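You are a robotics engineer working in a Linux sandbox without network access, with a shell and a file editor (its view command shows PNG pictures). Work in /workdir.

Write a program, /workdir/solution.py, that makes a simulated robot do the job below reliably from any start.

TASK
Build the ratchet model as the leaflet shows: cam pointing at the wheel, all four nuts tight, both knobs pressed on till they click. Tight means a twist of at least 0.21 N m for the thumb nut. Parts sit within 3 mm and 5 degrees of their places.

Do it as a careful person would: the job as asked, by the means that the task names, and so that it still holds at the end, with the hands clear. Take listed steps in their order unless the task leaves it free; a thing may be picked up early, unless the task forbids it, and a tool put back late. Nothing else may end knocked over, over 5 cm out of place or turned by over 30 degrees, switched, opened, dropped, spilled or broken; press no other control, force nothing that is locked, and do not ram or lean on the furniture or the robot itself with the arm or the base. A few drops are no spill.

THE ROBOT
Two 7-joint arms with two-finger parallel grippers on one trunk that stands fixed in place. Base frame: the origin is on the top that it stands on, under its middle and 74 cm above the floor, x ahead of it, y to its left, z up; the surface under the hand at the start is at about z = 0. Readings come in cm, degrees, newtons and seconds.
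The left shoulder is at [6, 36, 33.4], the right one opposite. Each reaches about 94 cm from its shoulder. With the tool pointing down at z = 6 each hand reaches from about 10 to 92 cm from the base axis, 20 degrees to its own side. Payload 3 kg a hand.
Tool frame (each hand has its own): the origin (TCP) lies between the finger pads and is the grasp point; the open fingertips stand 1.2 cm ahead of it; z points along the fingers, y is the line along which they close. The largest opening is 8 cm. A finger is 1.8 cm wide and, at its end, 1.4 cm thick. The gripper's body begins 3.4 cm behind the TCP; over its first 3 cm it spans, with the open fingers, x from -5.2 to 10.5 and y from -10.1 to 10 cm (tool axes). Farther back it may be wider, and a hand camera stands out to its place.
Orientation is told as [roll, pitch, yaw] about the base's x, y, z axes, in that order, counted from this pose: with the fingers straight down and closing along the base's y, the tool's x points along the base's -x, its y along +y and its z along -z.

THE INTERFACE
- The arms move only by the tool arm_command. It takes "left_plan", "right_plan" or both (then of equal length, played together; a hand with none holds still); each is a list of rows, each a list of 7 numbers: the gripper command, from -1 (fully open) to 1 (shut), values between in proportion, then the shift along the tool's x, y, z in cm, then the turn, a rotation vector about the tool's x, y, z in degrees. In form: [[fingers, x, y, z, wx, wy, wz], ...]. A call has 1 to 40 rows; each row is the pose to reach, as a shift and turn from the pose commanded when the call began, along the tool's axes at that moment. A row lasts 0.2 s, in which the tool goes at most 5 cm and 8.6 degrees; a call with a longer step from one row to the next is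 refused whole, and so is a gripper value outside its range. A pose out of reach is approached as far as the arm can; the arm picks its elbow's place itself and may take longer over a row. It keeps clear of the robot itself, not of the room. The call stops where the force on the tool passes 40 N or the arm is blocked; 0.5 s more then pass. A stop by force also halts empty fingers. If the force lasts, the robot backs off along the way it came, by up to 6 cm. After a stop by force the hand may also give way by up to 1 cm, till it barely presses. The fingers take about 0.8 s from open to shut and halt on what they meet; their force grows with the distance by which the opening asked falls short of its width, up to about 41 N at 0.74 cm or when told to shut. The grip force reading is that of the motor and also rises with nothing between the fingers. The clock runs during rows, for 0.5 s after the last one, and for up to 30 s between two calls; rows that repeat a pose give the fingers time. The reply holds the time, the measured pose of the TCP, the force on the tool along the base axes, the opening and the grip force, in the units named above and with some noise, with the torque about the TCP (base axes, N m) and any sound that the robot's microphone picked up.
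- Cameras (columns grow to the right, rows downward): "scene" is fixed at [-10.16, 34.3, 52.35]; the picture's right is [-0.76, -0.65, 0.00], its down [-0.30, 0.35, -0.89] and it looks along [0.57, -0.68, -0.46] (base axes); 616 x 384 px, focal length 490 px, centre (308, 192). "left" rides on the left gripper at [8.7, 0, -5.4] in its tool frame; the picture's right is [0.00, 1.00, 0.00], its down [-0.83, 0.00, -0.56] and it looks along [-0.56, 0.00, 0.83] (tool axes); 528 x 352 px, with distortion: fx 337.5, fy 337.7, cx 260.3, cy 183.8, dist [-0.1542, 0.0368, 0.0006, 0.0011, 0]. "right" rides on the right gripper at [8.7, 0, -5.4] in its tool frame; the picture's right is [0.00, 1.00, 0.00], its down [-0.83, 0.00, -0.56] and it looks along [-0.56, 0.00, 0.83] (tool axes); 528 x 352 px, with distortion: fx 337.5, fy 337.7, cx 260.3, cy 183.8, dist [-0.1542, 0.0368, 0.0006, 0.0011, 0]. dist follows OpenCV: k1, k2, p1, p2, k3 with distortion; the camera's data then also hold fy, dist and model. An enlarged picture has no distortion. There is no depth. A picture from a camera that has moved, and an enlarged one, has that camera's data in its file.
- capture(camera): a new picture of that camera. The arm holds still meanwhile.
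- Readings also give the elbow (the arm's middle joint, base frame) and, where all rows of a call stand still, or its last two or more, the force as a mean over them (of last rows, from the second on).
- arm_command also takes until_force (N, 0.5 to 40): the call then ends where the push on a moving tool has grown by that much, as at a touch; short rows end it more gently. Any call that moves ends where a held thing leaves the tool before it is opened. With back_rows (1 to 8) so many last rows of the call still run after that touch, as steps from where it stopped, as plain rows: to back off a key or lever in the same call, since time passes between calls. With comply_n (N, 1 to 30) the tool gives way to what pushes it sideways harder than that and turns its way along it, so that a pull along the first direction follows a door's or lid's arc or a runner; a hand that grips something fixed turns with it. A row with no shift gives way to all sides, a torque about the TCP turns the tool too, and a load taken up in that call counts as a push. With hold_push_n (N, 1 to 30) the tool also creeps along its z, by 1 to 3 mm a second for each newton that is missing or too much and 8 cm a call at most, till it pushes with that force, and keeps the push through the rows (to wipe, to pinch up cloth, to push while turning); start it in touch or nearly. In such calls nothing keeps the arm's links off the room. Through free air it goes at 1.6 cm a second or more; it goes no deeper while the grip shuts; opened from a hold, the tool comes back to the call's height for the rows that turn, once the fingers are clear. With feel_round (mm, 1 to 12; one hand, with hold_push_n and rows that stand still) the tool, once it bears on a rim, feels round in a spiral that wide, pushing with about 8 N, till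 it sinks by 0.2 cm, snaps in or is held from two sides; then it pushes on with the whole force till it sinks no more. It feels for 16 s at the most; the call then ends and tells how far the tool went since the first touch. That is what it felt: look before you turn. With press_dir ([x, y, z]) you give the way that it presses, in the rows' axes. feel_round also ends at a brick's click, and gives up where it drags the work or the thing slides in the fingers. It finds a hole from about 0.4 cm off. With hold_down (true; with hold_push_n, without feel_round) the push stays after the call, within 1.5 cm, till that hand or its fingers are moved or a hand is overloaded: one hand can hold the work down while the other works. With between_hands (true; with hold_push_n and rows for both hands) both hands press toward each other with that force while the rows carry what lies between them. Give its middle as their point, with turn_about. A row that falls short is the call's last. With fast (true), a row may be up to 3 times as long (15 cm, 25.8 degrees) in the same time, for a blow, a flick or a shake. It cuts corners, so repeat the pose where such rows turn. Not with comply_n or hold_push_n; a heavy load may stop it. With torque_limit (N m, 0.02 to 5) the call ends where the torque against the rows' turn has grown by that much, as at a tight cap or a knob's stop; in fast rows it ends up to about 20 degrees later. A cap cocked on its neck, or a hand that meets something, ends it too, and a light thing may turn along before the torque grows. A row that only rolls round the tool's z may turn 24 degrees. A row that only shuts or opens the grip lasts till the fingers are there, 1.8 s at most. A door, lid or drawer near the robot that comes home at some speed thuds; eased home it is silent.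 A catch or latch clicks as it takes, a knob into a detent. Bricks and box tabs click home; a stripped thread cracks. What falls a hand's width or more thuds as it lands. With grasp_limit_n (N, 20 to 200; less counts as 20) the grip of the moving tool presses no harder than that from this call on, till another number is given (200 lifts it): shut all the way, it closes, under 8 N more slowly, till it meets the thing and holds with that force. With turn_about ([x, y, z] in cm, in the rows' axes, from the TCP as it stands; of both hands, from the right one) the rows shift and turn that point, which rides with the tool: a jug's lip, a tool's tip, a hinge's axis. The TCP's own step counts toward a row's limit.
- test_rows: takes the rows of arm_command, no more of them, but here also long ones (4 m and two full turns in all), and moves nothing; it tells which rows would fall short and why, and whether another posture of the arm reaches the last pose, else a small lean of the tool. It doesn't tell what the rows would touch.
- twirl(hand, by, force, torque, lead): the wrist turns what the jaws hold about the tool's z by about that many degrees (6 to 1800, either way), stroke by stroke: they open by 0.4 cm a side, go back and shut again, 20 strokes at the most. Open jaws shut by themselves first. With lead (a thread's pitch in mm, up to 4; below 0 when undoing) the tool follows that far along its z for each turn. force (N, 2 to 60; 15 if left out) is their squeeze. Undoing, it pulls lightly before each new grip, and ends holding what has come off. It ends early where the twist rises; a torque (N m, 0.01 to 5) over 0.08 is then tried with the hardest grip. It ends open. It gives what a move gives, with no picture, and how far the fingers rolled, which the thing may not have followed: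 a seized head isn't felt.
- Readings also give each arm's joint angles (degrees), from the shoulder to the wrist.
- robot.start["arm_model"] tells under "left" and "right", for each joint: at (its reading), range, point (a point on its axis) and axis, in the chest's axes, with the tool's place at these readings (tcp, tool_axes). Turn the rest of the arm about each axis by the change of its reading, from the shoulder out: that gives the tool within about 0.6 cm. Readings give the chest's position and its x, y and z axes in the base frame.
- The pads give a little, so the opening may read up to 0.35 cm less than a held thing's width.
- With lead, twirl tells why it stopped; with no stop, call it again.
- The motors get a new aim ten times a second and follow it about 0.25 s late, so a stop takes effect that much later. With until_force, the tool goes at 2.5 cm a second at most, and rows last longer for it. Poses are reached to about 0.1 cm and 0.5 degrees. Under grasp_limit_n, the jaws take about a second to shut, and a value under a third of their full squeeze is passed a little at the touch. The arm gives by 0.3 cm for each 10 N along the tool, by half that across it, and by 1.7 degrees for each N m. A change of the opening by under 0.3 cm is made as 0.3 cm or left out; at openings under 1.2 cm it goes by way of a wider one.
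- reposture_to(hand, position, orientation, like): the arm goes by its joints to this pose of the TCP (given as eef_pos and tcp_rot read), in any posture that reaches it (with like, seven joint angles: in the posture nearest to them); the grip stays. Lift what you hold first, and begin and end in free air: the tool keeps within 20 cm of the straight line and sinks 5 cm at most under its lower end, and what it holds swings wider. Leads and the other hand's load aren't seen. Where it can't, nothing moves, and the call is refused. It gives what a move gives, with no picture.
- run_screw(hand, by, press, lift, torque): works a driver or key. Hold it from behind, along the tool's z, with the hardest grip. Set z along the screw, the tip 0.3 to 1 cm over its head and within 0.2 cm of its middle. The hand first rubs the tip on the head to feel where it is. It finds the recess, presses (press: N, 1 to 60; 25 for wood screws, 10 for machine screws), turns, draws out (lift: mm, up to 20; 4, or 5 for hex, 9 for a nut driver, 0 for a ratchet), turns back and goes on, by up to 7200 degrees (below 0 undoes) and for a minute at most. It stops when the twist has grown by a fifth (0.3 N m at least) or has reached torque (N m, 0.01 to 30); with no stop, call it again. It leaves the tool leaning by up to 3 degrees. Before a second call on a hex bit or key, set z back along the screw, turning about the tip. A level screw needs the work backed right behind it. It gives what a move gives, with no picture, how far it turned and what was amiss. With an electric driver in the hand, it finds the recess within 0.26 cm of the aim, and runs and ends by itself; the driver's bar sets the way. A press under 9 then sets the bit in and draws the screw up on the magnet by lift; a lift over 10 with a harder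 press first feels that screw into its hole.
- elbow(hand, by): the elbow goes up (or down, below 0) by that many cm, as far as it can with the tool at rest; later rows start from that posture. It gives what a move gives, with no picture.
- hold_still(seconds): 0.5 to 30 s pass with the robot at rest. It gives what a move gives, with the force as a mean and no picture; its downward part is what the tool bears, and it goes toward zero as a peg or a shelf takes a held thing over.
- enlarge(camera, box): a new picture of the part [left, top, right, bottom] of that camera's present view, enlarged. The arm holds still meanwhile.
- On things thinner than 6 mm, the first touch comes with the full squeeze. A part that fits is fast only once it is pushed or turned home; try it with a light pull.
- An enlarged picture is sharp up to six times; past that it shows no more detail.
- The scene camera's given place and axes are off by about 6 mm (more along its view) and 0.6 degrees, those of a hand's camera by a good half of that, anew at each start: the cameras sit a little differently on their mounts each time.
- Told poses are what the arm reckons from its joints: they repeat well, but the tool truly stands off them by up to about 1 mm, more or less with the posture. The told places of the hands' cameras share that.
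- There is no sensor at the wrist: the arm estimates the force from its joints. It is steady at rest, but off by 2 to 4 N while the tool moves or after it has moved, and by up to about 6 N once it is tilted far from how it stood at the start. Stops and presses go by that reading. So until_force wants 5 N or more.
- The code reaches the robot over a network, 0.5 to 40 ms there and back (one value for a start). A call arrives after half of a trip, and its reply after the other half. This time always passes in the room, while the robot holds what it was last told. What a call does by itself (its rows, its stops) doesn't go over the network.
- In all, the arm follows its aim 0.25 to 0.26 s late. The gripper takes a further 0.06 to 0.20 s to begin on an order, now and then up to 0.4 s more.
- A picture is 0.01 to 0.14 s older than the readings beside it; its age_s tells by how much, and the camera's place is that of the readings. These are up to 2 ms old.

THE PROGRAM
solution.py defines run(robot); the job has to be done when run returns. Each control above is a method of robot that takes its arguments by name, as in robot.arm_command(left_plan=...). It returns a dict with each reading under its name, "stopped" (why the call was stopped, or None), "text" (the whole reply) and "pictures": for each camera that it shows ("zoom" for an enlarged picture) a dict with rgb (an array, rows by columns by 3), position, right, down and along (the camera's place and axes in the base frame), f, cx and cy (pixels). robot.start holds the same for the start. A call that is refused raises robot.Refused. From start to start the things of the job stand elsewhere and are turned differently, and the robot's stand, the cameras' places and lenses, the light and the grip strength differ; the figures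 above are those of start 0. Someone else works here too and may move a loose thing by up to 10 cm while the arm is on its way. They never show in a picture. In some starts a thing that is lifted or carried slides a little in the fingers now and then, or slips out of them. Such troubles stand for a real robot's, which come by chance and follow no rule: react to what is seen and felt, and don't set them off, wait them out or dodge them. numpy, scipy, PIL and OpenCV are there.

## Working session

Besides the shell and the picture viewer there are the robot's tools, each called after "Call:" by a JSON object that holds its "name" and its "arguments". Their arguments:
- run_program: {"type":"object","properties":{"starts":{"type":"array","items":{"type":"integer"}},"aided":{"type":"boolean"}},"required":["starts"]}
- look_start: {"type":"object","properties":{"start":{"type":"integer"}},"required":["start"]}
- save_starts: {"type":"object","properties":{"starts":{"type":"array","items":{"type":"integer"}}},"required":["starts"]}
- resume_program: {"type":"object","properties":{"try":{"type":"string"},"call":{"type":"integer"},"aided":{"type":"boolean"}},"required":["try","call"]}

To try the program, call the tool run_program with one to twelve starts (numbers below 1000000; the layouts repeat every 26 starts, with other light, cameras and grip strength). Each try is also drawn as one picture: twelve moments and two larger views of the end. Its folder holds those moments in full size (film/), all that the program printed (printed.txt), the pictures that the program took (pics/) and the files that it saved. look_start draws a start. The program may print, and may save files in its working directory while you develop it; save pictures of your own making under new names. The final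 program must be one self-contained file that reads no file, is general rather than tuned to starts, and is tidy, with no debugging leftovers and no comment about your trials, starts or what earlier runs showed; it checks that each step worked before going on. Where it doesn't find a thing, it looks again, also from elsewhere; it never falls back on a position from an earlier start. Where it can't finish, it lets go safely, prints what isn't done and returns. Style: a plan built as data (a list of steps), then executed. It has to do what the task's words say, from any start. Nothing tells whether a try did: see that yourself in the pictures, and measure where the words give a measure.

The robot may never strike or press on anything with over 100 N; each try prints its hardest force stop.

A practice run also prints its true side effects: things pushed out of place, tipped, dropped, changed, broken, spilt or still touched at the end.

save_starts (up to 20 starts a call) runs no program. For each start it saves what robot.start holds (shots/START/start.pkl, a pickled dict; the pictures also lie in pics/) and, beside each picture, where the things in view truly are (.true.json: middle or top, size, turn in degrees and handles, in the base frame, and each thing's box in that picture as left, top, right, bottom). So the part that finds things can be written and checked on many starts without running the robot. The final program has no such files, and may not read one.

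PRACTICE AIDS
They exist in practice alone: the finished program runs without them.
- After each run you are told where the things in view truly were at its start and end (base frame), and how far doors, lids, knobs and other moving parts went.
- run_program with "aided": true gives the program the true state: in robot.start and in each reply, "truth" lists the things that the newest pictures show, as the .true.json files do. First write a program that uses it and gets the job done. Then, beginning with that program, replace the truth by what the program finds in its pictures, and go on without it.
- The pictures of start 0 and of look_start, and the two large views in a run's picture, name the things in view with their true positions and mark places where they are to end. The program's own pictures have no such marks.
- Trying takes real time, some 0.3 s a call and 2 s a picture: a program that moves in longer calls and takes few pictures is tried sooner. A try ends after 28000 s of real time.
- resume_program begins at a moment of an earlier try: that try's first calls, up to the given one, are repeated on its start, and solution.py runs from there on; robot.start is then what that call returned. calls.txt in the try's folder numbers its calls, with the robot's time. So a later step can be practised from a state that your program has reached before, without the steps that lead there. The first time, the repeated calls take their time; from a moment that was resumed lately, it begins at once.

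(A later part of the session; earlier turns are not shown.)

```bash
cd /workdir; wc -l src/* dev/*.py; cat src/1_basics* src/2_parts*
```

```text
    80 src/1_basics.py
   142 src/2_parts.py
    74 src/3_room.py
   295 src/4_arm.py
   128 src/5_views.py
   224 src/6_fitting.py
   171 src/7_scene.py
   146 src/8_planner.py
   250 src/9_job.py
     6 dev/build.py
     6 dev/ck.py
    58 dev/fit0.py
    65 dev/kin.py
  1511 dev/lib.py
     9 dev/lo.py
    14 dev/maps.py
    19 dev/mont.py
    62 dev/off.py
    19 dev/orc.py
    66 dev/probe_lib.py
    10 dev/ref.py
    17 dev/shape.py
    33 dev/study.py
     7 dev/t.py
    11 dev/t2.py
     9 dev/t3.py
    25 dev/t_cal.py
    17 dev/t_fk.py
    25 dev/t_kin.py
    14 dev/tail_a.py
    41 dev/tail_log.py
    15 dev/tail_p.py
     6 dev/tail_survey.py
    38 dev/why.py
  3613 total
"""Build the ratchet model as its leaflet shows.

The hand cameras survey the table and measure every part against its drawing; the arms move on paths
checked against what was seen.  The job itself is the list PLAN near the end of the file.
Lengths are in cm, angles in degrees, forces in N; a pose is a 4 x 4 matrix in the base frame.
"""
import itertools
from dataclasses import dataclass
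from functools import cache, cached_property

import cv2
import numpy as np
from scipy import ndimage
from scipy.spatial.transform import Rotation


class Trouble(Exception):
    """Something did not go as planned; the step may be tried again."""


# ---------------------------------------------------------------- poses

def pose(place=(0, 0, 0), axes=np.eye(3)):
    result = np.eye(4)
    result[:3, :3], result[:3, 3] = axes, place
    return result


def turn(axis, degrees):
    return Rotation.from_euler(axis, degrees, degrees=True).as_matrix()


def upright(x, y, z=0.0, yaw=0.0):
    return pose((x, y, z), turn("z", yaw))


def screw(vector):
    """The pose made of a shift and a rotation vector."""
    return pose(vector[:3], Rotation.from_rotvec(vector[3:], degrees=True).as_matrix())


def unscrew(frame):
    return np.r_[frame[:3, 3], Rotation.from_matrix(frame[:3, :3]).as_rotvec(degrees=True)]


def raised(frame, height):
    return pose((0, 0, height)) @ frame


def carry(frame, points):
    return np.asarray(points) @ frame[:3, :3].T + frame[:3, 3]


def yaw_of(frame):
    return np.degrees(np.arctan2(frame[1, 0], frame[0, 0]))


def levelled(frame):
    return upright(*frame[:3, 3], yaw_of(frame))


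def tilt_of(frame):
    return np.degrees(np.arccos(np.clip(frame[2, 2], -1, 1)))


def wrapped(degrees):
    return (degrees + 180) % 360 - 180


def length(vectors):
    return np.linalg.norm(vectors, axis=-1)


def apart(a, b):
    """How far two poses lie from each other on the table."""
    return length(a[:2, 3] - b[:2, 3])


inverse = np.linalg.inv
FINGERS_DOWN = np.diag([-1.0, 1.0, -1.0])


# ---------------------------------------------------------------- the drawings of the parts

@dataclass(frozen=True, eq=False)
class Prism:
    """An upright convex prism.  With low == high it is a flat figure, such as the rim of a bore."""
    outline: np.ndarray
    low: float
    high: float
    radius: float = 0.0    # of a cylinder
    chamfer: float = 0.0   # round a cylinder's top
    shade: tuple = (0, 0, 0)    # how its red, green and blue differ from what is round it, if that is known
    drawn: bool = True     # whether its edges are looked for in pictures
    own: bool = True       # whether it has the part's own colour
    clear: bool = False

    def corners(self, levels=None):
        return np.array([(*xy, z) for z in levels or (self.low, self.high) for xy in self.outline])

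    @cached_property
    def faces(self):
        """The outward normals of the faces and their distances from the origin."""
        sides = np.roll(self.outline, -1, axis=0) - self.outline
        normals = np.c_[sides[:, 1], -sides[:, 0], 0 * sides[:, 0]] / length(sides)[:, None]
        limits = (normals[:, :2] * self.outline).sum(1)
        return np.vstack([normals, (0, 0, 1), (0, 0, -1)]), np.r_[limits, self.high, -self.low]


def disc(radius, low, high, x=0.0, y=0.0, **looks):
    angles = np.linspace(0, 2 * np.pi, 20, endpoint=False)
    return Prism(np.c_[x + radius * np.cos(angles), y + radius * np.sin(angles)], low, high, radius, **looks)


def brick(half_x, half_y, low, high, x=0.0, y=0.0, **looks):
    return Prism(np.array([(1, 1), (-1, 1), (-1, -1), (1, -1)]) * (half_x, half_y) + (x, y), low, high, **looks)


def plate(corners, low, high, **looks):
    return Prism(cv2.convexHull(np.float32(corners))[:, 0].astype(float), low, high, **looks)


DARKER, YELLOWER = (-0.58, -0.58, -0.58), (0, 2.2, -2.0)


def bore(radius, height, x=0.0, y=0.0):
    return disc(radius, height, height, x, y, shade=DARKER, own=False)


@dataclass(frozen=True, eq=False)
class Kind:
    """A kind of part, drawn upright with the origin under its main axis."""
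    name: str
    colour: str
    prisms: tuple
    width: float = 0.0      # between the fingers
    tips: float = 0.0       # height of the fingertips over the part's underside
    closing: tuple = ()     # yaws of the tool over the part, best first; none for a round part
    count: int = 1
    spine: tuple = (0,)     # places along its x axis at which it can be pinched
    level: float = 0.0      # height at which the part shows best from above
    sign: tuple = ()        # a colour and the points that have it: tells the part from itself turned round

    @cached_property
    def height(self):
        return max(prism.high for prism in self.prisms)

    @cached_property
    def middle(self):
        corners = np.vstack([prism.outline for prism in self.prisms if prism.own])
        return np.r_[(corners.min(0) + corners.max(0)) / 2, self.level]

    @cached_property
    def reach(self):
        """How far from its axis it has its own colour."""
        return max(length(prism.outline).max() for prism in self.prisms if prism.own)

    @cached_property
    def extent(self):
        return max(length(prism.outline).max() for prism in self.prisms)


FACE = 1.6
MAIN_POST, CAM_PIN = (-3.8, 0.0), (3.0, 0.0)
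PAWL_PINS = [(4.8, 3.0), (4.8, -3.0)]
BLOCK_PINS = [(x, y) for y in (5.2, -5.2) for x in (1.0, 2.6)]
STUDS = [(9.0, 6.0), (9.0, -6.0), (-9.0, -6.0), (-9.0, 6.0)]


def pawl(name, colour, side):
    lever = [(-0.6, 0.8), (-0.6, -0.8), (-5.0, 0.57), (-5.0, -0.57), (-5.38, 0.15 * side)]
    return Kind(name, colour, (disc(0.98, 0, 2.18), plate(lever, 0, 2.18), bore(0.44, 2.13)),
                width=2.0, tips=0.7, closing=(0, 180), level=1.2, spine=(0, -2.2, -4.2))


def post(radius, height, place):
    return disc(radius, FACE, FACE + height, *place, drawn=False, own=False)


BASE = Kind("base", "cream", (
    brick(10.5, 7.5, 0, FACE, drawn=False, own=False), brick(10.1, 7.1, FACE, FACE, shade=YELLOWER),
    post(0.6, 2.8, MAIN_POST), post(0.4, 1.5, CAM_PIN), *(post(0.4, 1.9, pin) for pin in PAWL_PINS),
    *(post(0.3, 1.5, pin) for pin in BLOCK_PINS), *(post(0.4, 5.7, stud) for stud in STUDS)),
    closing=(0,), level=FACE, sign=("green", [(x, y, FACE) for x in np.arange(6.2, 9.6, 0.1) for y in (2.7, 3, 3.3)]))
BUSH = Kind("bush", "bronze", (disc(1.3, 0.05, 0.95), bore(0.63, 0.88)), width=2.6, tips=0.3, level=0.7)
WHEEL = Kind("wheel", "steel", (
    disc(4.08, 0, 1.2), disc(1.3, 1.2, 2.5), disc(0.8, 2.5, 5.0, chamfer=0.15), disc(3.47, 1.2, 1.2, own=False)),
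    width=1.6, tips=3.0, level=1.2)
GREEN_PAWL, RED_PAWL = pawl("green pawl", "green", 1), pawl("red pawl", "red", -1)
CAM = Kind("cam", "yellow", (
    disc(1.29, 0, 2.14), plate([(-0.4, 1.24), (-0.4, -1.24), (-2.33, 0.27), (-2.33, -0.27)], 0, 2.14),
    disc(0.6, 2.14, 5.78, chamfer=0.14, own=False)), width=1.2, tips=3.2, closing=tuple(range(0, 360, 15)), level=1.2)
BLOCK = Kind("spring block", "black", (
    brick(1.48, 0.68, 0, 2.18), brick(0.45, 0.38, 0.65, 1.55, y=-1.07, drawn=False, own=False),
    bore(0.37, 2.18, x=0.8), bore(0.37, 2.18, x=-0.8)), width=3.0, tips=1.45, closing=(90, 270), count=2, level=1.2,
    spine=(0, 1, -1), sign=("bronze", [(x, y, 1.5) for x in (-0.2, 0, 0.2) for y in (-1.25, -1.35)]))
SPACER = Kind("spacer", "steel", (disc(0.88, 0, 3.76, chamfer=0.02), bore(0.44, 3.69)), width=1.8, tips=2.0, count=4, level=3.8)
COVER = Kind("cover", "purple", (
    brick(10.3, 7.3, 0, 0.3, drawn=False, own=False, clear=True), brick(0.5, 2.5, 0.3, 2.3),
    *(disc(radius, 0.3, 0.3, *place, own=False) for radius, place in
      [(1.06, MAIN_POST), (0.86, CAM_PIN)] + [(0.62, stud) for stud in STUDS])),
    width=1.0, tips=0.7, closing=(90, 270), level=1.3)
NUT = Kind("thumb nut", "bronze", (disc(1.39, 0.54, 1.46), disc(0.8, 0, 0.54, drawn=False), bore(0.44, 1.45)),
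           width=2.8, tips=0.35, count=4, level=1.0)
YELLOW_KNOB = Kind("yellow knob", "yellow", (disc(1.26, 0, 2.2, chamfer=0.07),), width=2.6, tips=0.6, level=1.1)
PURPLE_KNOB = Kind("purple knob", "purple", (disc(1.96, 0, 3.16, chamfer=0.06),), width=4.0, tips=1.2, level=1.6)
KINDS = (BASE, GREEN_PAWL, RED_PAWL, CAM, YELLOW_KNOB, PURPLE_KNOB, COVER, BUSH, NUT, WHEEL, BLOCK, SPACER)


@dataclass(eq=False)
class Thing:
    kind: Kind
    frame: np.ndarray
    support: float = 0.0       # how well it matched when it was found
    seat: np.ndarray = None    # once built in: its pose on the base

    def clearance(self, points):
        """How near to it the nearest of some points comes, counted up to 1 cm."""
        local = carry(inverse(self.frame), points)
        local = local[(length(local[:, :2]) < self.kind.extent + 1) & (local[:, 2] < self.kind.height + 1)]
        faces = (prism.faces for prism in self.kind.prisms if prism.high > prism.low and len(local))
        return min([1.0] + [(local @ normals.T - limits).max(1).min() for normals, limits in faces])
```

```bash
cd /workdir; cat src/3_room* src/4_arm*
```

```text
# ---------------------------------------------------------------- what the arms must keep clear of

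CORNER, CELL, CELLS = np.array([-10.0, -100.0]), 0.25, (360, 600)    # the map of the table
TALLEST = 28.0      # nothing on the table is taken to be higher
WALL_GAP = 1.5      # from the table's edge to the wall
RAIL_HEIGHT, RAIL_DEPTH = 21.0, 1.2    # from about this height on, a rail may stand out from the wall


def balls_along(start, end, radius, count):
    return [(*point, radius) for point in np.linspace(start, end, count)]


MAST = np.array([(0, 0, 1.2, 5.2)] + [(x, y, 9.8, 1.3) for x in (6, 4, 2, 0, -3, -6) for y in (-1.6, 1.6)]
                + balls_along((-0.4, -0.3, 5), (-16, 0, 79), 3.3, 26))


def cell_of(points):
    return (np.asarray(points)[..., :2] - CORNER) / CELL


def at_cells(grid, points):
    cells = np.clip(np.rint(cell_of(points)).astype(int), 0, np.array(CELLS) - 1)
    return grid[cells[..., 0], cells[..., 1]]


def grown(grid, by):
    size = 2 * int(round(by / CELL)) + 1
    return cv2.dilate(grid, cv2.getStructuringElement(cv2.MORPH_ELLIPSE, (size, size)))


def fill(image, pixels, value):
    """Paint the convex hull of some pixels."""
    return cv2.fillConvexPoly(image, cv2.convexHull(np.int32(np.clip(pixels, -9999, 9999) * 16)), value, shift=4)


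def outline_mask(thing, prism):
    """The cells of the map over which one prism of a thing stands, and the height of its top."""
    corners = carry(thing.frame, prism.corners())
    return fill(np.zeros(CELLS, np.uint8), cell_of(corners)[:, ::-1], 1), corners[:, 2].max()


class Room:
    """Walls, the fixed things on the table and the parts, as far as they have been seen."""

    def __init__(self):
        self.walls = []    # the table's edges along them: (unit normal towards the robot, offset)
        self.fixtures = np.full(CELLS, TALLEST, np.float32)
        self.things = []
        self.update()

    def heights(self, without=()):
        grid = self.fixtures.copy()
        for thing in self.things:
            for prism in thing.kind.prisms if thing not in without else ():
                if prism.high > prism.low:
                    mask, top = outline_mask(thing, prism)
                    grid = np.maximum(grid, mask * np.float32(top))
        return grid

    def update(self, without=()):
        """Work out, in cubes of 1 cm, how far every point is from what stands on the table."""
        coarse = grown(self.heights(without), 0.5)[::4, ::4]
        self.distances = ndimage.distance_transform_edt(np.arange(45) > coarse[..., None] + 0.4)

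    def to_table(self, points):
        index = np.concatenate([points[..., :2] - CORNER, points[..., 2:]], -1)
        inside = ndimage.map_coordinates(self.distances, np.moveaxis(index, -1, 0), order=1, mode="nearest")
        return inside + np.maximum(points[..., 2] - 44, 0) + np.minimum(points[..., 2], 0)

    def to_walls(self, points):
        edges = np.min([points[..., :2] @ normal - offset for normal, offset in self.walls], axis=0)
        return edges + WALL_GAP - RAIL_DEPTH * (points[..., 2] > RAIL_HEIGHT)


# ---------------------------------------------------------------- the arms

LINKS = [(0, 33.3, 0), (0, 0, -90), (0, 31.6, 90), (8.25, 0, 90), (-8.25, 38.4, -90), (0, 0, 90), (8.8, 0, 90)]
JOINT_LOW = np.array([-164.0, -99.0, -164.0, -174.0, -164.0, 1.0, -164.0])
JOINT_HIGH = np.array([164.0, 99.0, 164.0, -6.0, 164.0, 213.0, 164.0])
JOINT_WEIGHT = np.array([1.0, 1.0, 0.8, 0.8, 0.5, 0.5, 0.25])
HAND = 8
LINK_BALLS = {    # balls that cover each link, in its own frame
    0: [(0, 0, 3, 7.5), (-7, 3, 3, 7.5), (-7, -3, 3, 7.5), (0, 0, 10, 6.2), (-6, 0, 8, 7)],
    1: balls_along((0, 0, -17), (0, -3, -6), 6.0, 3),
    2: balls_along((0, 0, -7), (0, 0, 7), 6.2, 3) + balls_along((0, -7, 4), (0, -19, 0), 6.0, 3),
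    3: balls_along((0, 0, -10), (4, 3, -4), 5.8, 3),
    4: balls_along((0, 0, -6.5), (0, 0, 6.5), 5.9, 3) + balls_along((-4, 4, 3), (-8.25, 10, 0), 5.8, 2),
    5: balls_along((0, 0, -24), (0, 3, -19), 5.8, 2) + balls_along((0, 7, -15), (0, 9, -5), 3.6, 4)
    + balls_along((0, 8, 0), (0, 0, 0), 5.2, 3),
    6: balls_along((8.8, 3.5, 0), (8.8, -1, 0), 5.0, 2),
    7: [(0, 0, 7, 4.7), (4.5, 4.5, 8.3, 3)],
    HAND: balls_along((0, -7.5, -6.6), (0, 7.5, -6.6), 3.5, 6) + balls_along((0, -4.8, -0.5), (0, 4.8, -0.5), 1.8, 3)
    + [(8.7, 0, -6.2, 2.5), (5, 0, -8.5, 2), (-3.8, 0, -6.4, 2.2)]}
BALL_LINK = np.array([link for link, balls in LINK_BALLS.items() for _ in balls])
BALLS = np.array([ball for balls in LINK_BALLS.values() for ball in balls], float)
OPEN = 8.0
FINGERTIP = 1.2
TRAVEL_GAP = 2.5
BODY_GUARD = 2.0    # the robot keeps at least this much between a gripper's body and itself


def link_step(index, angle):
    offset, rise, twist = LINKS[index]
    ca, sa = round(np.cos(np.radians(twist))), round(np.sin(np.radians(twist)))
    c, s = np.cos(np.radians(angle)), np.sin(np.radians(angle))
    step = np.zeros(np.shape(angle) + (4, 4))
    step[..., 0, 0], step[..., 0, 1], step[..., 0, 3], step[..., 3, 3] = c, -s, offset, 1
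    step[..., 1, 0], step[..., 1, 1], step[..., 1, 2], step[..., 1, 3] = s * ca, c * ca, -sa, -sa * rise
    step[..., 2, 0], step[..., 2, 1], step[..., 2, 2], step[..., 2, 3] = s * sa, c * sa, ca, ca * rise
    return step


def hand_prisms(opening):
    """The fingers, the gripper's body and what is mounted on it, in the tool frame."""
    fingers = [brick(0.9, thick / 2, low, high, y=side * (opening + thick) / 2) for side in (1, -1)
               for thick, low, high in ((1.5, -0.6, FINGERTIP), (2.1, -2.0, -0.6), (2.7, -3.4, -2.0))]
    return fingers + [brick(2.2, 10.2, -10, -3.4), brick(1.3, 1.6, -8.1, -4.7, x=-3.9),
                      brick(1.8, 1.8, -8.0, -4.6, x=8.7)]


@cache
def hand_points(opening):
    """Points all over the faces of the hand that look towards the work."""
    points = []
    for prism in hand_prisms(opening):
        xs, ys = (np.linspace(a, b, int((b - a) / 0.55) + 2) for a, b in zip(prism.outline[2], prism.outline[0]))
        points += itertools.product(xs, ys, [prism.high])
        points += itertools.product(xs[[0, -1]], ys[::2], [prism.low, (prism.low + prism.high) / 2])
    return np.array(points)


class Chain:
    """The kinematics of one arm.  Joint angles are counted as the links' table counts them."""

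    def __init__(self, side):
        right = side == "right"
        self.signs = np.array([1, 1, 1, -1, 1, -1, 1] if right else [-1, 1, -1, -1, -1, -1, -1], float)
        self.zeros = np.array([0, 0, 0, 0, 0, 180, 45 if right else -45], float)
        self.foot = pose((6, -36 if right else 36, 0.1))
        self.flange = upright(0, 0, 20.7, 135 if right else -135)

    def frames(self, joints):
        frames = [np.broadcast_to(self.foot, joints.shape[:-1] + (4, 4))]
        for index in range(7):
            frames.append(frames[-1] @ link_step(index, joints[..., index]))
        return np.stack(frames + [frames[-1] @ self.flange], -3)

    def tool(self, joints):
        return self.frames(joints)[..., HAND, :, :]

    def balls(self, joints, links=BALL_LINK, balls=BALLS):
        frames = np.take(self.frames(joints), links, -3)
        return (frames[..., :3, :3] @ balls[:, :3, None])[..., 0] + frames[..., :3, 3]

    def postures(self, tool):
        """All postures that reach a pose, sampled along the last joint."""
        q7 = np.arange(-162, 163, 3.0)
        wrist = inverse(self.foot) @ tool @ inverse(self.flange) @ inverse(link_step(6, q7))
        sx, sy, sz = (inverse(wrist) @ [0, 0, LINKS[0][1], 1])[:, :3].T
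        jog, upper, fore = LINKS[3][0], LINKS[2][1], LINKS[4][1]
        a, b = np.hypot(jog, upper), np.hypot(jog, fore)
        with np.errstate(invalid="ignore"):
            q4 = (np.arccos((a * a + b * b - sx * sx - sy * sy - sz * sz) / (2 * a * b))
                  - np.pi - np.arctan(jog / upper) - np.arctan(jog / fore))
            across = jog - jog * np.cos(q4) - upper * np.sin(q4)
            spread = np.arccos((jog * np.sin(q4) - upper * np.cos(q4) - fore) / np.hypot(sx, sy))
        found = []
        for bend, flip in itertools.product((1, -1), repeat=2):
            q6 = np.arctan2(sx, sy) + bend * spread
            q5 = np.arctan2(sz / across, (np.cos(q6) * sx - np.sin(q6) * sy) / across)
            middle = np.degrees([q4, q5, q6])
            middle[2] = (middle[2] + 70) % 360 - 70
            forearm = link_step(3, middle[0]) @ link_step(4, middle[1]) @ link_step(5, middle[2])
            axes = flip * wrist[:, :3, :3] @ forearm[:, :3, :3].transpose(0, 2, 1)
            shoulder = np.degrees([np.arctan2(axes[:, 1, 2], axes[:, 0, 2]),
                                   flip * np.arccos(np.clip(flip * axes[:, 2, 2], -1, 1)),
                                   np.arctan2(axes[:, 2, 1], -axes[:, 2, 0])])
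            found.append(np.vstack([shoulder, middle, q7]).T)
        found = np.vstack(found)
        return found[joint_margin(found) >= 0]

    def follow(self, joints, goal):
        """The postures through which the arm passes when its tool goes straight to a pose."""
        start = self.tool(joints)
        way = unscrew(inverse(start) @ goal)
        count = int(max(length(way[:3]) / 1.0, length(way[3:]) / 4)) + 1
        path = [joints]
        for share in list(np.arange(1, count + 1) / count) + [1]:
            frames = self.frames(path[-1])
            now, aim, axes = frames[HAND], start @ screw(way * share), frames[1:HAND, :3, 2]
            jacobian = np.c_[np.cross(axes, now[:3, 3] - frames[1:HAND, :3, 3]), axes].T
            error = np.r_[aim[:3, 3] - now[:3, 3], Rotation.from_matrix(aim[:3, :3] @ now[:3, :3].T).as_rotvec()]
            path.append(path[-1] + np.degrees(np.linalg.lstsq(jacobian, error, rcond=None)[0]))
        path = np.array(path)
        smooth = np.abs(np.diff(path, axis=0)).max() < 9 and np.abs(path[-1] - path[-2]).max() < 1
        return path if smooth and joint_margin(path).min() > min(1, joint_margin(joints)) - 0.01 else None


def joint_margin(joints):
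    return np.minimum(joints - JOINT_LOW, JOINT_HIGH - joints).min(-1)


def ball_gaps(centres, radii, others, other_radii):
    """The least gap between two sets of balls, for each posture."""
    squares = ((centres ** 2).sum(-1)[..., None] + (others ** 2).sum(-1)[..., None, :]
               - 2 * centres @ np.swapaxes(others, -1, -2))
    return (np.sqrt(np.maximum(squares, 0)) - radii[:, None] - other_radii).min((-1, -2))


class Arm:
    """One arm: where it stands, where it may go, and its moves."""

    def __init__(self, robot, side, room):
        self.robot, self.side, self.room, self.chain = robot, side, room, Chain(side)
        self.rest = np.array([0, -45, 0, -95, 0, 60, 45.0] if side == "right" else [75, -25, 0, -110, 0, 85, 0.0])
        self.other = None
        self.load, self.grip = None, None    # the thing in the fingers and its pose in the tool frame
        self.fingers = -1.0
        self.random = np.random.default_rng(0)
        self.read(robot.start)

    def read(self, reply):
        def reading(name):
            return np.array(reply[f"{self.side}_{name}"], float)
        self.tool = pose(reading("eef_pos"), turn("xyz", reading("tcp_rot")) @ FINGERS_DOWN)
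        self.joints = reading("joint angles") * self.chain.signs + self.chain.zeros
        self.width, self.force = float(reading("grip_width")), reading("ft_force")
        if self.load:
            self.load.frame = self.tool @ self.grip
        return reply

    def gap(self, joints, working=False, other=None):
        """The least room round the arm in each posture.  At work, the hand may come near the table."""
        if not joints.size:
            return np.zeros(0)
        links, balls = BALL_LINK, BALLS
        if self.load and not working:
            extra = np.array([(*carry(self.grip, (*xy, prism.low + 0.5)), 1.0) for prism in self.load.kind.prisms
                              for xy in prism.outline[::len(prism.outline) // 4]])
            links, balls = np.r_[links, [HAND] * len(extra)], np.vstack([balls, extra])
        centres, radii = self.chain.balls(joints, links, balls), balls[:, 3]
        height_on_link = np.where(links == 2, -balls[:, 1], 0)
        moving = (links > 2) | (height_on_link > 10)
        exposed = moving & ((links < HAND) | (not working))
        outer = (links > 5) | ((links == 5) & (balls[:, 2] > -10))
        body = (links == HAND) & (balls[:, 2] < -4)
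        other_balls = self.other.chain.balls(self.other.joints if other is None else other)

        def between(these, those):
            return ball_gaps(centres[..., these, :], radii[these], centres[..., those, :], radii[those])
        return np.min([
            (self.room.to_table(centres[..., exposed, :]) - radii[exposed]).min(-1),
            (self.room.to_walls(centres[..., exposed, :]) - radii[exposed]).min(-1),
            ball_gaps(centres[..., exposed, :], radii[exposed], MAST[:, :3], MAST[:, 3]),
            ball_gaps(centres[..., moving, :], radii[moving], other_balls, BALLS[:, 3]) - 3.6,
            between(outer, links < 3) - 1.0, between(body, links < 3) - BODY_GUARD,
            between(links == HAND, (links > 2) & (links < 6)) + 1.5], axis=0)

    def awkwardness(self, joints, gaps):
        """Low for postures that are plain, roomy, away from the joints' ends and near the present one."""
        return (0.05 * np.abs(joints - self.joints) @ JOINT_WEIGHT + 0.1 * np.abs(joints[..., 2])
                + 0.05 * np.abs(joints[..., 4]) + 2 * np.maximum(10 - joint_margin(joints), 0)
                + np.maximum(joints[..., 3] + 45, 0) + 8 * np.maximum(4 - gaps, 0))

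    def route(self, goal):
        """A free path of straight legs in joint space: direct, or by two trees grown towards each other."""
        ends = np.array([self.joints, goal])
        end_gaps = self.gap(ends) - 0.3

        def span(a, b):
            return length((a - b) * JOINT_WEIGHT)

        def free(a, b):
            steps = np.linspace(a, b, int(span(a, b) / 2) + 2)
            needed = np.minimum(TRAVEL_GAP, (end_gaps + 0.05 * span(steps[:, None], ends)).min(1))
            return (self.gap(steps) >= needed).all()

        if free(*ends):
            return [goal]
        trees = [[[ends[0]]], [[ends[1]]]]    # each tree is the list of its paths from the root
        for attempt in range(1500):
            tree, other = trees[attempt % 2], trees[1 - attempt % 2]
            share = self.random.random()
            aim = share * ends[0] + (1 - share) * ends[1] + self.random.normal(0, 20 + attempt / 10, 7)
            aim = np.clip(aim, JOINT_LOW + 5, JOINT_HIGH - 5)
            near = min(tree, key=lambda path: span(path[-1], aim))
            aim = near[-1] + (aim - near[-1]) * min(1, self.random.uniform(10, 60) / span(aim, near[-1]))
            if not free(near[-1], aim):
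                continue
            tree.append(near + [aim])
            facing = min(other, key=lambda path: span(path[-1], aim))
            if free(aim, facing[-1]):
                path = (tree[-1] + facing[::-1])[::-1 if attempt % 2 else 1]
                legs = [0]
                while legs[-1] < len(path) - 1:
                    legs.append(next((k for k in range(len(path) - 1, legs[-1] + 1, -1)
                                      if free(path[legs[-1]], path[k])), legs[-1] + 1))
                return [path[k] for k in legs[1:]]
        raise Trouble("no free path")

    def swing(self, start, end):
        """Follow a leg, in pieces that the arm accepts and on which the tool stays near a straight line."""
        tools = self.chain.tool(np.linspace(start, end, 9))
        places = tools[:, :3, 3]
        if (length(places - np.linspace(places[0], places[-1], 9)).max() < 12
                and places[:, 2].min() > places[[0, -1], 2].min() - 3):
            angles = Rotation.from_matrix(tools[-1, :3, :3] @ FINGERS_DOWN).as_euler("xyz", degrees=True)
            try:
                reply = self.call("reposture_to", hand=self.side, position=places[-1].tolist(), orientation=angles.tolist(),
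                                  like=((end - self.chain.zeros) * self.chain.signs).tolist())
            except Trouble:
                if np.abs(end - start).max() < 10:
                    raise
            else:
                if reply["stopped"]:
                    raise Trouble(f"the {self.side} arm was stopped on its way")
                return
        self.swing(start, (start + end) / 2)
        self.swing((start + end) / 2, end)

    def travel(self, goal):
        """Go through free air to a posture."""
        if np.abs(goal - self.joints).max() > 1:
            for start, end in itertools.pairwise([self.joints] + self.route(goal)):
                self.swing(start, end)

    def go(self, tools):
        """Go through free air to whichever of some tool poses suits the arm best."""
        joints = np.vstack([self.chain.postures(tool) for tool in tools])
        gaps = self.gap(joints)
        joints, gaps = joints[gaps > TRAVEL_GAP], gaps[gaps > TRAVEL_GAP]
        trouble = Trouble("out of reach")
        for best in np.argsort(self.awkwardness(joints, gaps))[:60:20]:
            try:
                self.travel(joints[best])
                return self.settle()
            except Trouble as refusal:
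                trouble = refusal
        raise trouble

    def call(self, control, **arguments):
        try:
            return self.read(getattr(self.robot, control)(**arguments))
        except self.robot.Refused as refusal:
            raise Trouble(f"{control} was refused: {refusal}") from refusal

    def move(self, goal, step=2.5, **guards):
        """Take the tool straight to a pose, at so many cm a row."""
        way = unscrew(inverse(self.tool) @ goal)
        count = int(np.clip(max(length(way[:3]) / step, length(way[3:]) / 7) + 1, 1, 39))
        rows = [[self.fingers, *(way * min(row / count, 1)).tolist()] for row in range(1, count + 2)]
        reply = self.call("arm_command", **{f"{self.side}_plan": rows}, **guards)
        if "out of reach" in reply["text"]:
            raise Trouble(f"the {self.side} hand fell short")
        return reply

    def spin(self, degrees):
        """Turn the last joint alone."""
        joints = self.joints + np.eye(7)[6] * degrees
        self.swing(self.joints, joints)

    def set_fingers(self, opening, **guards):
        self.fingers = float(1 - 2 * np.clip(opening / OPEN, 0, 1))
        return self.call("arm_command", **{f"{self.side}_plan": [[self.fingers] + [0.0] * 6] * 2}, **guards)

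    def settle(self):
        return self.call("hold_still", seconds=0.5)
```

```bash
cd /workdir; cat src/5_views* src/6_fitting*
```

```text
# ---------------------------------------------------------------- the hand cameras

LENS = pose((8.66, 0, -5.35), np.array([[0, 1, 0], [-0.8268, 0, -0.5625], [-0.5625, 0, 0.8268]]).T)

TINTS = {    # hue (degrees) and saturation of the parts' colours, with the table taken as grey
    "cream": (-15, 55, 0.075, 0.26), "bronze": (-3, 38, 0.24, 0.85), "yellow": (10, 48, 0.85, 9),
    "green": (60, 140, 0.2, 9), "red": (-42, -8, 0.55, 9), "purple": (-105, -46, 0.22, 9)}


class View:
    """An undistorted picture and the place it was taken from."""

    def __init__(self, picture, camera):
        arm = camera.arm
        self.camera, self.tool, self.opening = camera, arm.tool, arm.width
        self.joints, self.other_joints = arm.joints, arm.other.joints
        self.rgb = np.asarray(picture["rgb"])
        self.size = np.array(self.rgb.shape[1::-1])
        self.focal, self.middle = picture["f"], np.array([picture["cx"], picture["cy"]]) - 0.5

    @property
    def frame(self):
        return self.tool @ LENS @ screw(self.camera.mount)

    def project(self, points, frame=None):
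        local = carry(inverse(self.frame if frame is None else frame), points)
        return local[..., :2] / np.maximum(local[..., 2:], 0.1) * self.focal + self.middle

    def on_level(self, pixels, height):
        frame, pixels = self.frame, np.asarray(pixels, float)
        rays = np.concatenate([(pixels - self.middle) / self.focal, np.ones_like(pixels[..., :1])], -1) @ frame[:3, :3].T
        return frame[:3, 3] + rays * (height - frame[2, 3]) / rays[..., 2:]

    def aimed_at(self):
        """Where the camera's axis meets the table."""
        return self.on_level(self.middle, 0)

    def holds(self, pixels, border=0):
        return ((pixels >= border) & (pixels <= self.size - 1 - border)).all(-1)

    @cached_property
    def smooth(self):
        return cv2.GaussianBlur(self.rgb.astype(np.float32), (0, 0), 1.0)

    @cached_property
    def tones(self):
        """Brightness and two colour differences, all as logarithms."""
        return np.log(self.smooth + 4) @ np.float32([[0.333, 0.707, -0.408], [0.333, 0, 0.816], [0.333, -0.707, -0.408]])

    def evidence(self, colour):
        """How much each pixel speaks for a part of that colour."""
        if colour in ("steel", "black"):
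            return self.tones[..., 0] * (1 if colour == "steel" else -1)
        warm, green = np.moveaxis(self.tones[..., 1:] - self.camera.tint, -1, 0)
        hue, saturation = np.degrees(np.arctan2(green, warm)), np.hypot(warm, green)
        first, last, least, most = TINTS[colour]
        return np.float32((hue > first) & (hue < last) & (saturation > least) & (saturation < most))

    @cached_property
    def unblocked(self):
        """1 where the robot itself is not in the picture."""
        mask, frame, arm = np.ones(self.size[::-1], np.float32), self.frame, self.camera.arm
        for prism in hand_prisms(self.opening)[:6]:
            fill(mask, self.project(carry(self.tool, prism.corners() * (1.1, 1, 1))), 0)
        centres = np.vstack([MAST[:, :3], arm.other.chain.balls(self.other_joints),
                             arm.chain.balls(self.joints)[BALL_LINK < 5]])
        radii = np.r_[MAST[:, 3], BALLS[:, 3], BALLS[BALL_LINK < 5, 3]]
        rim = disc(1, 0, 0).corners([0])
        for centre, radius in zip(centres, radii):
            if carry(inverse(frame), centre)[2] > radius:
                facing = Rotation.align_vectors([centre - frame[:3, 3]], [(0, 0, 1)])[0].as_matrix()
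                fill(mask, self.project(carry(pose(centre, facing), rim * radius)), 0)
        return mask


def flatten(views, image_of, points):
    """What the views show at a grid of points: the values, and where there are any."""
    total, count = 0, 0
    for view in views:
        across, down = np.float32(np.moveaxis(view.project(points), -1, 0))
        seen = cv2.remap(view.unblocked, across, down, cv2.INTER_NEAREST)
        values = cv2.remap(image_of(view), across, down, cv2.INTER_LINEAR, borderMode=cv2.BORDER_REPLICATE)
        total, count = total + (values.T * seen.T).T, count + seen
    return (total.T / np.maximum(count, 1).T).T, count > 0


def grid(corner, cell, cells, level):
    x, y = np.meshgrid(*(start + cell * np.arange(count) for start, count in zip(corner, cells)), indexing="ij")
    return np.stack([x, y, np.full_like(x, level)], -1)


class Camera:
    """The camera on one hand, with the error of its mounting as far as it has been measured."""

    def __init__(self, arm):
        self.arm, self.mount, self.calibrated, self.tint = arm, np.zeros(6), False, None
        self.data = arm.robot.start["pictures"][arm.side]
        self.size = np.array(self.data["rgb"].shape[1::-1])

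    def cut(self, box):
        reply = self.arm.robot.enlarge(camera=self.arm.side, box=[int(edge) for edge in box])
        return View(reply["pictures"]["zoom"], self)

    def wide(self):
        return self.cut([0, 0, *self.size])

    def quarters(self):
        half = self.size * 0.52
        return [self.cut(np.r_[corner, corner + half]) for corner in itertools.product(*zip((0, 0), self.size - half))]

    def close(self, point, radius):
        """An enlargement that shows a ball of that radius round a point."""
        local = carry(inverse(self.arm.tool @ LENS @ screw(self.mount)), point)
        ray, depth = local[:2] / max(local[2], 1), max(local[2], 1)
        k1, k2 = self.data.get("dist", [0, 0])[:2]
        spread = min(ray @ ray, 1)
        middle = (self.data["cx"], self.data["cy"]) + self.data["f"] * ray * (1 + k1 * spread + k2 * spread ** 2)
        half = self.size * np.clip(self.data["f"] * radius / depth / self.size[1], 1 / 12, 1 / 2)
        middle = np.clip(middle, half, self.size - half)
        return self.cut(np.r_[middle - half, middle + half])

    def aim(self, eye, target):
        """Take the camera to a place from which it looks at a point."""
        along = np.subtract(target, eye) / length(np.subtract(target, eye))
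        level = Rotation.align_vectors([along], [(0, 0, -1)])[0].as_matrix() @ FINGERS_DOWN
        self.arm.go([pose(eye, level @ turn("z", roll)) @ inverse(LENS) for roll in range(0, 360, 15)])


# ---------------------------------------------------------------- measuring a part by its edges

ON_TABLE = (1.0, 1.0, 0.03, 0, 0, 10)    # how far a pose may be off: shifts, then turns


def edge_points(kind, eye):
    """Points on a part's edges as seen from a place, all in its own frame: points, directions, shades."""
    rows = []
    for prism in (prism for prism in kind.prisms if prism.drawn):
        middle = prism.outline.mean(0)
        if prism.radius:
            angles = np.linspace(0, 2 * np.pi, int(16 + 28 * prism.radius), endpoint=False)
            spokes = np.c_[np.cos(angles), np.sin(angles)]
            rim = np.c_[middle + prism.radius * spokes, -spokes[:, 1], spokes[:, 0]]
            towards = eye[:2] - middle
            half = np.arccos(min(prism.radius / length(towards), 1))
            sides = np.arctan2(towards[1], towards[0]) + np.array([half, -half])
            uprights = middle + prism.radius * np.c_[np.cos(sides), np.sin(sides)]
        else:
            uprights = prism.outline
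            rim = np.array([(*(a + share * (b - a)), *((b - a) / length(b - a)))
                            for a, b in zip(prism.outline, np.roll(prism.outline, -1, axis=0))
                            for share in np.linspace(0, 1, min(int(length(b - a) / 0.15) + 3, 70))[1:-1]])
        flat = prism.low == prism.high
        rows += [(x, y, prism.low, dx, dy, 0, *prism.shade, 0.15 if flat else 0.01) for x, y, dx, dy in rim]
        rows += [(x - dy * prism.chamfer, y + dx * prism.chamfer, prism.high, dx, dy, 0, 0, 0, 0, 0.01 if prism.chamfer else -0.01)
                 for x, y, dx, dy in rim if not flat]
        rows += [(x, y, z, 0, 0, 1, 0, 0, 0, 0) for z in np.arange(prism.low + 0.2, prism.high - 0.1, 0.15) for x, y in uprights]
    rows = np.array(rows)
    shown = ~hidden(rows[:, :3] + rows[:, 9:] * (0, 0, 1), eye, kind.prisms, -0.04)
    return rows[shown, :3], rows[shown, 3:6], rows[shown, 6:9]


def hidden(points, eye, prisms, margin):
    """Which points cannot be seen from a place because of the prisms, grown by a margin."""
    result, rays = np.zeros(len(points), bool), eye - points
    for prism in (prism for prism in prisms if prism.high > prism.low and not prism.clear):
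        normals, limits = prism.faces
        limits = limits + np.r_[np.full(len(limits) - 2, margin), max(margin, 0), 0]
        speeds = rays @ normals.T + 1e-12
        crossings = (limits - points @ normals.T) / speeds
        result |= np.where(speeds < 0, crossings, 0).max(1).clip(0) < np.where(speeds > 0, crossings, 1).min(1).clip(None, 1)
    return result


@dataclass
class Edges:
    """Edges found in one view near those of the drawing."""
    view: View
    points: np.ndarray
    pixels: np.ndarray
    normals: np.ndarray
    scales: np.ndarray     # cm per pixel
    strong: np.ndarray
    share: float           # of the drawing's edges that the view can show
    votes: np.ndarray      # for an edge at each half pixel across the drawing's

    def misses(self, frame, camera_frame=None):
        offsets = self.view.project(carry(frame, self.points), camera_frame) - self.pixels
        return (offsets * self.normals).sum(1) * self.scales


def find_edges(view, kind, frame, others, reach):
    eye = view.frame[:3, 3]
    points, directions, shades = edge_points(kind, carry(inverse(frame), eye))
    places = carry(frame, points)
    pixels = view.project(places)
    in_tool = carry(inverse(view.tool), np.vstack([places, eye]))
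    shown = view.holds(pixels, 4) & ~hidden(in_tool[:-1], in_tool[-1], hand_prisms(view.opening)[:6], 0.1)
    for other in others:
        if length(other.frame[:2, 3] - frame[:2, 3]) < 20:
            back = inverse(other.frame)
            shown &= ~hidden(carry(back, places + (0, 0, 0.2)), carry(back, eye), other.kind.prisms, 0.15)
    along = view.project(carry(frame, points + 0.01 * directions)) - pixels
    scales = length(places - eye) / view.focal
    shown &= length(along) * scales > 0.002
    points, pixels, along, scales, shades = (rows[shown] for rows in (points, pixels, along, scales, shades))
    along = along / length(along)[:, None]
    normals = np.c_[along[:, 1], -along[:, 0]]    # they point into a figure that is seen from above
    width = max(reach / scales.mean(), 3) if len(points) else 3
    steps = np.arange(-width - 1.5, width + 1.6, 0.5)
    samples = (pixels[:, None, None] + steps[:, None, None] * normals[:, None, None]
               + np.linspace(-3, 3, 4)[:, None] * along[:, None, None])
    profiles = np.stack([ndimage.map_coordinates(view.smooth[..., k], [samples[..., 1], samples[..., 0]], order=1,
                                                 mode="nearest").mean(-1) for k in range(3)], -1)
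    slopes = profiles[:, 6:] - profiles[:, :-6]
    strength = np.where(shades.any(1)[:, None], (slopes * shades[:, None]).sum(-1), length(slopes))
    strength = strength / (profiles.mean((1, 2))[:, None] + 20)
    steps, rows = steps[3:-3], np.arange(len(points))
    peaks = (strength[:, 1:-1] >= strength[:, :-2]) & (strength[:, 1:-1] > strength[:, 2:])
    best = (peaks * np.sqrt(strength[:, 1:-1].clip(0)) * np.exp(-(steps[1:-1] / width) ** 2)).argmax(1) + 1
    before, top, after = (strength[rows, best + k] for k in (-1, 0, 1))
    offsets = steps[best] + (0.25 * (before - after) / np.minimum(before - 2 * top + after, -1e-9)).clip(-0.5, 0.5)
    votes = ndimage.grey_dilation(peaks * np.sqrt(strength[:, 1:-1].clip(0.03, 0.25) - 0.03), size=(1, 5))
    return Edges(view, points, pixels + offsets[:, None] * normals, normals, scales,
                 peaks[rows, best - 1] & (top > 0.06), shown.mean(), ndimage.gaussian_filter1d(votes, 2, mode="constant"))


def best_shift(kind, frame, views, others, reach):
    """The pose, shifted and turned on its level within a reach, at which most of a part's edges are met."""
    along = np.linspace(-reach, reach, 25)
    turns = np.degrees(along[::2] / kind.reach) if kind.closing else [0]
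    trials = np.array([(x, y, 0, 0, 0, yaw) for x in along for y in along for yaw in turns])
    scores = -1e-3 * length(trials)
    for edges in (find_edges(view, kind, frame, others, 1.5 * reach) for view in views):
        rates = np.array([edges.misses(nudged(frame, 0.01 * unit)) - edges.misses(frame) for unit in np.eye(6)])
        count = edges.votes.shape[1]
        index = np.rint(count / 2 - 0.5 + 200 * trials @ rates / edges.scales).astype(int).clip(0, count - 1)
        scores += edges.votes[np.arange(len(edges.points)), index].sum(1)
    return nudged(frame, trials[scores.argmax()])


def nudged(frame, change):
    """A pose shifted along the base's axes and turned about its own origin."""
    return pose(frame[:3, 3]) @ screw(change) @ pose(axes=frame[:3, :3])


@dataclass
class Match:
    kind: Kind
    frame: np.ndarray
    support: float    # the share of the visible edges that were found where the drawing has them
    shown: float
    score: float = 0.0


def refine(kind, frame, views, others=(), slack=ON_TABLE, reaches=(0.4, 0.2, 0.1), mount_slack=np.zeros(6)):
    """Fit a part's pose, and if wanted the camera's mounting, to the edges in some views."""
    camera, slack = views[0].camera, np.r_[slack, mount_slack]
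    free, first_mount, state = np.flatnonzero(slack), camera.mount.copy(), np.zeros(12)

    def placed(values):
        return nudged(frame, values[:6])

    def misses(values):
        lens = LENS @ screw(first_mount + values[6:])
        return np.concatenate([edges.misses(placed(values), edges.view.tool @ lens) for edges in found])

    for reach in reaches:
        found = [find_edges(view, kind, placed(state), others, reach) for view in views]
        strong, scales = (np.concatenate([getattr(edges, name) for edges in found]) for name in ("strong", "scales"))
        if strong.sum() < 12:
            return Match(kind, frame, 0.0, 0.0)
        noise = np.hypot(0.015, 0.5 * scales)
        for softness in (reach, reach / 2, reach / 4, reach / 4):
            errors = misses(state)
            jacobian = np.stack([misses(state + 1e-3 * np.eye(12)[k]) - errors for k in free], 1) / 1e-3
            weights = strong / (1 + (errors / np.hypot(softness, noise)) ** 2) ** 2 / noise ** 2
            weights = weights * min(1, 60 * len(views) / strong.sum())
            normal = jacobian.T @ (jacobian * weights[:, None]) + np.diag(slack[free] ** -2.0)
            state[free] -= np.linalg.solve(normal, jacobian.T @ (weights * errors) + state[free] / slack[free] ** 2)
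        camera.mount = first_mount + state[6:]
    support = (strong & (np.abs(misses(state)) < np.hypot(0.05, 1.2 * scales))).mean()
    return Match(kind, placed(state), support, max(edges.share for edges in found))


def locate(kind, frame, views, others=(), reach=0.6, slack=ON_TABLE):
    """Measure a part that lies within a reach of where it is thought to be."""
    return refine(kind, best_shift(kind, frame, views, others, reach), views, others, slack, (0.15, 0.1))


# ---------------------------------------------------------------- finding a part by its colour and outline

def sketch(kind, yaw, slant, cell, half):
    """How a part shows in the evidence at its level, seen along a slant (cm aside per cm of height)."""
    image = np.zeros((2 * half + 1,) * 2, np.float32)
    side, top, hole = {"steel": (0, 1, -0.7), "black": (1, 0.6, 1)}.get(kind.colour, (1, 1, 0))

    def pixels(points):
        points = carry(upright(0, 0, 0, yaw), points)
        return ((points[:, :2] - (points[:, 2:] - kind.level) * slant) / cell + half)[:, ::-1]
    for prism in kind.prisms:
        if prism.own or (prism.drawn and prism.high > prism.low):
            fill(image, pixels(prism.corners()), side * prism.own)
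            fill(image, pixels(prism.corners([prism.high])), top * prism.own)
        elif prism.shade == DARKER:
            fill(image, pixels(prism.corners()), hole)
    return cv2.GaussianBlur(image, (0, 0), 0.8)


def likely_places(kind, views, centre, radius, close=True):
    """Poses near a point at which the views look like the part, best first, each with its likeness."""
    cell = (0.08 if close else 0.2) * (2.5 if kind is BASE else 1)
    eye = views[0].frame[:3, 3]
    slant = (eye[:2] - centre[:2]) / (eye[2] - kind.level) * close
    half = int((kind.reach + 0.6 + 1.2 * length(slant) + (kind is BASE)) / cell)
    steps = int(radius / cell)
    points = grid(centre[:2] - (half + steps) * cell, cell, (2 * (half + steps) + 1,) * 2, kind.level)
    evidence, seen = flatten(views, lambda view: view.evidence(kind.colour), points)
    if not seen.any():
        return []
    evidence = np.float32(np.where(seen, evidence, np.median(evidence[seen])))
    evidence += 0.04 * np.float32(np.indices(seen.shape).sum(0) % 2)
    yaws = range(0, 180 if kind.sign or kind is COVER else 360, 6 if close or kind is BASE else 20) if kind.closing else [0]
    sketches = [sketch(kind, yaw, slant, cell, half) for yaw in yaws]
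    scores = np.array([cv2.matchTemplate(evidence, image, cv2.TM_CCOEFF_NORMED) for image in sketches])
    best, places = scores.max(0) * seen[half:-half, half:-half], []
    for i, j in np.argwhere((best == ndimage.maximum_filter(best, int(2.5 / cell))) & (best > 0.45)):
        which = scores[:, i, j].argmax()
        contrast = best[i, j] * evidence[i:i + 2 * half + 1, j:j + 2 * half + 1].std() / sketches[which].std()
        if contrast > (0.08 if kind.colour == "steel" else 0.4):
            places.append((best[i, j], upright(*points[i + half, j + half, :2], 0, yaws[which])))
    return sorted(places, key=lambda place: -place[0])


def sign_strength(kind, frame, views):
    if not kind.sign:
        return 0.0
    colour, points = kind.sign
    values, seen = flatten(views, lambda view: view.evidence(colour), carry(frame, points)[None])
    return (values * seen).mean()


def recognise(kind, views, centre, radius, others):
    """The best match for this kind among what the views show near a point, or None."""
    matches = []
    for likeness, frame in likely_places(kind, views, centre, radius)[:2]:
        for half_turn in (0, 180) if kind.sign or kind is COVER else (0,):
            match = refine(kind, frame @ upright(0, 0, 0, half_turn), views, others, reaches=(0.6, 0.3, 0.15, 0.1))
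            match.score = match.support + likeness + 2 * sign_strength(kind, match.frame, views)
            matches.append(match)
    return max(matches, key=lambda match: match.score, default=None)
```

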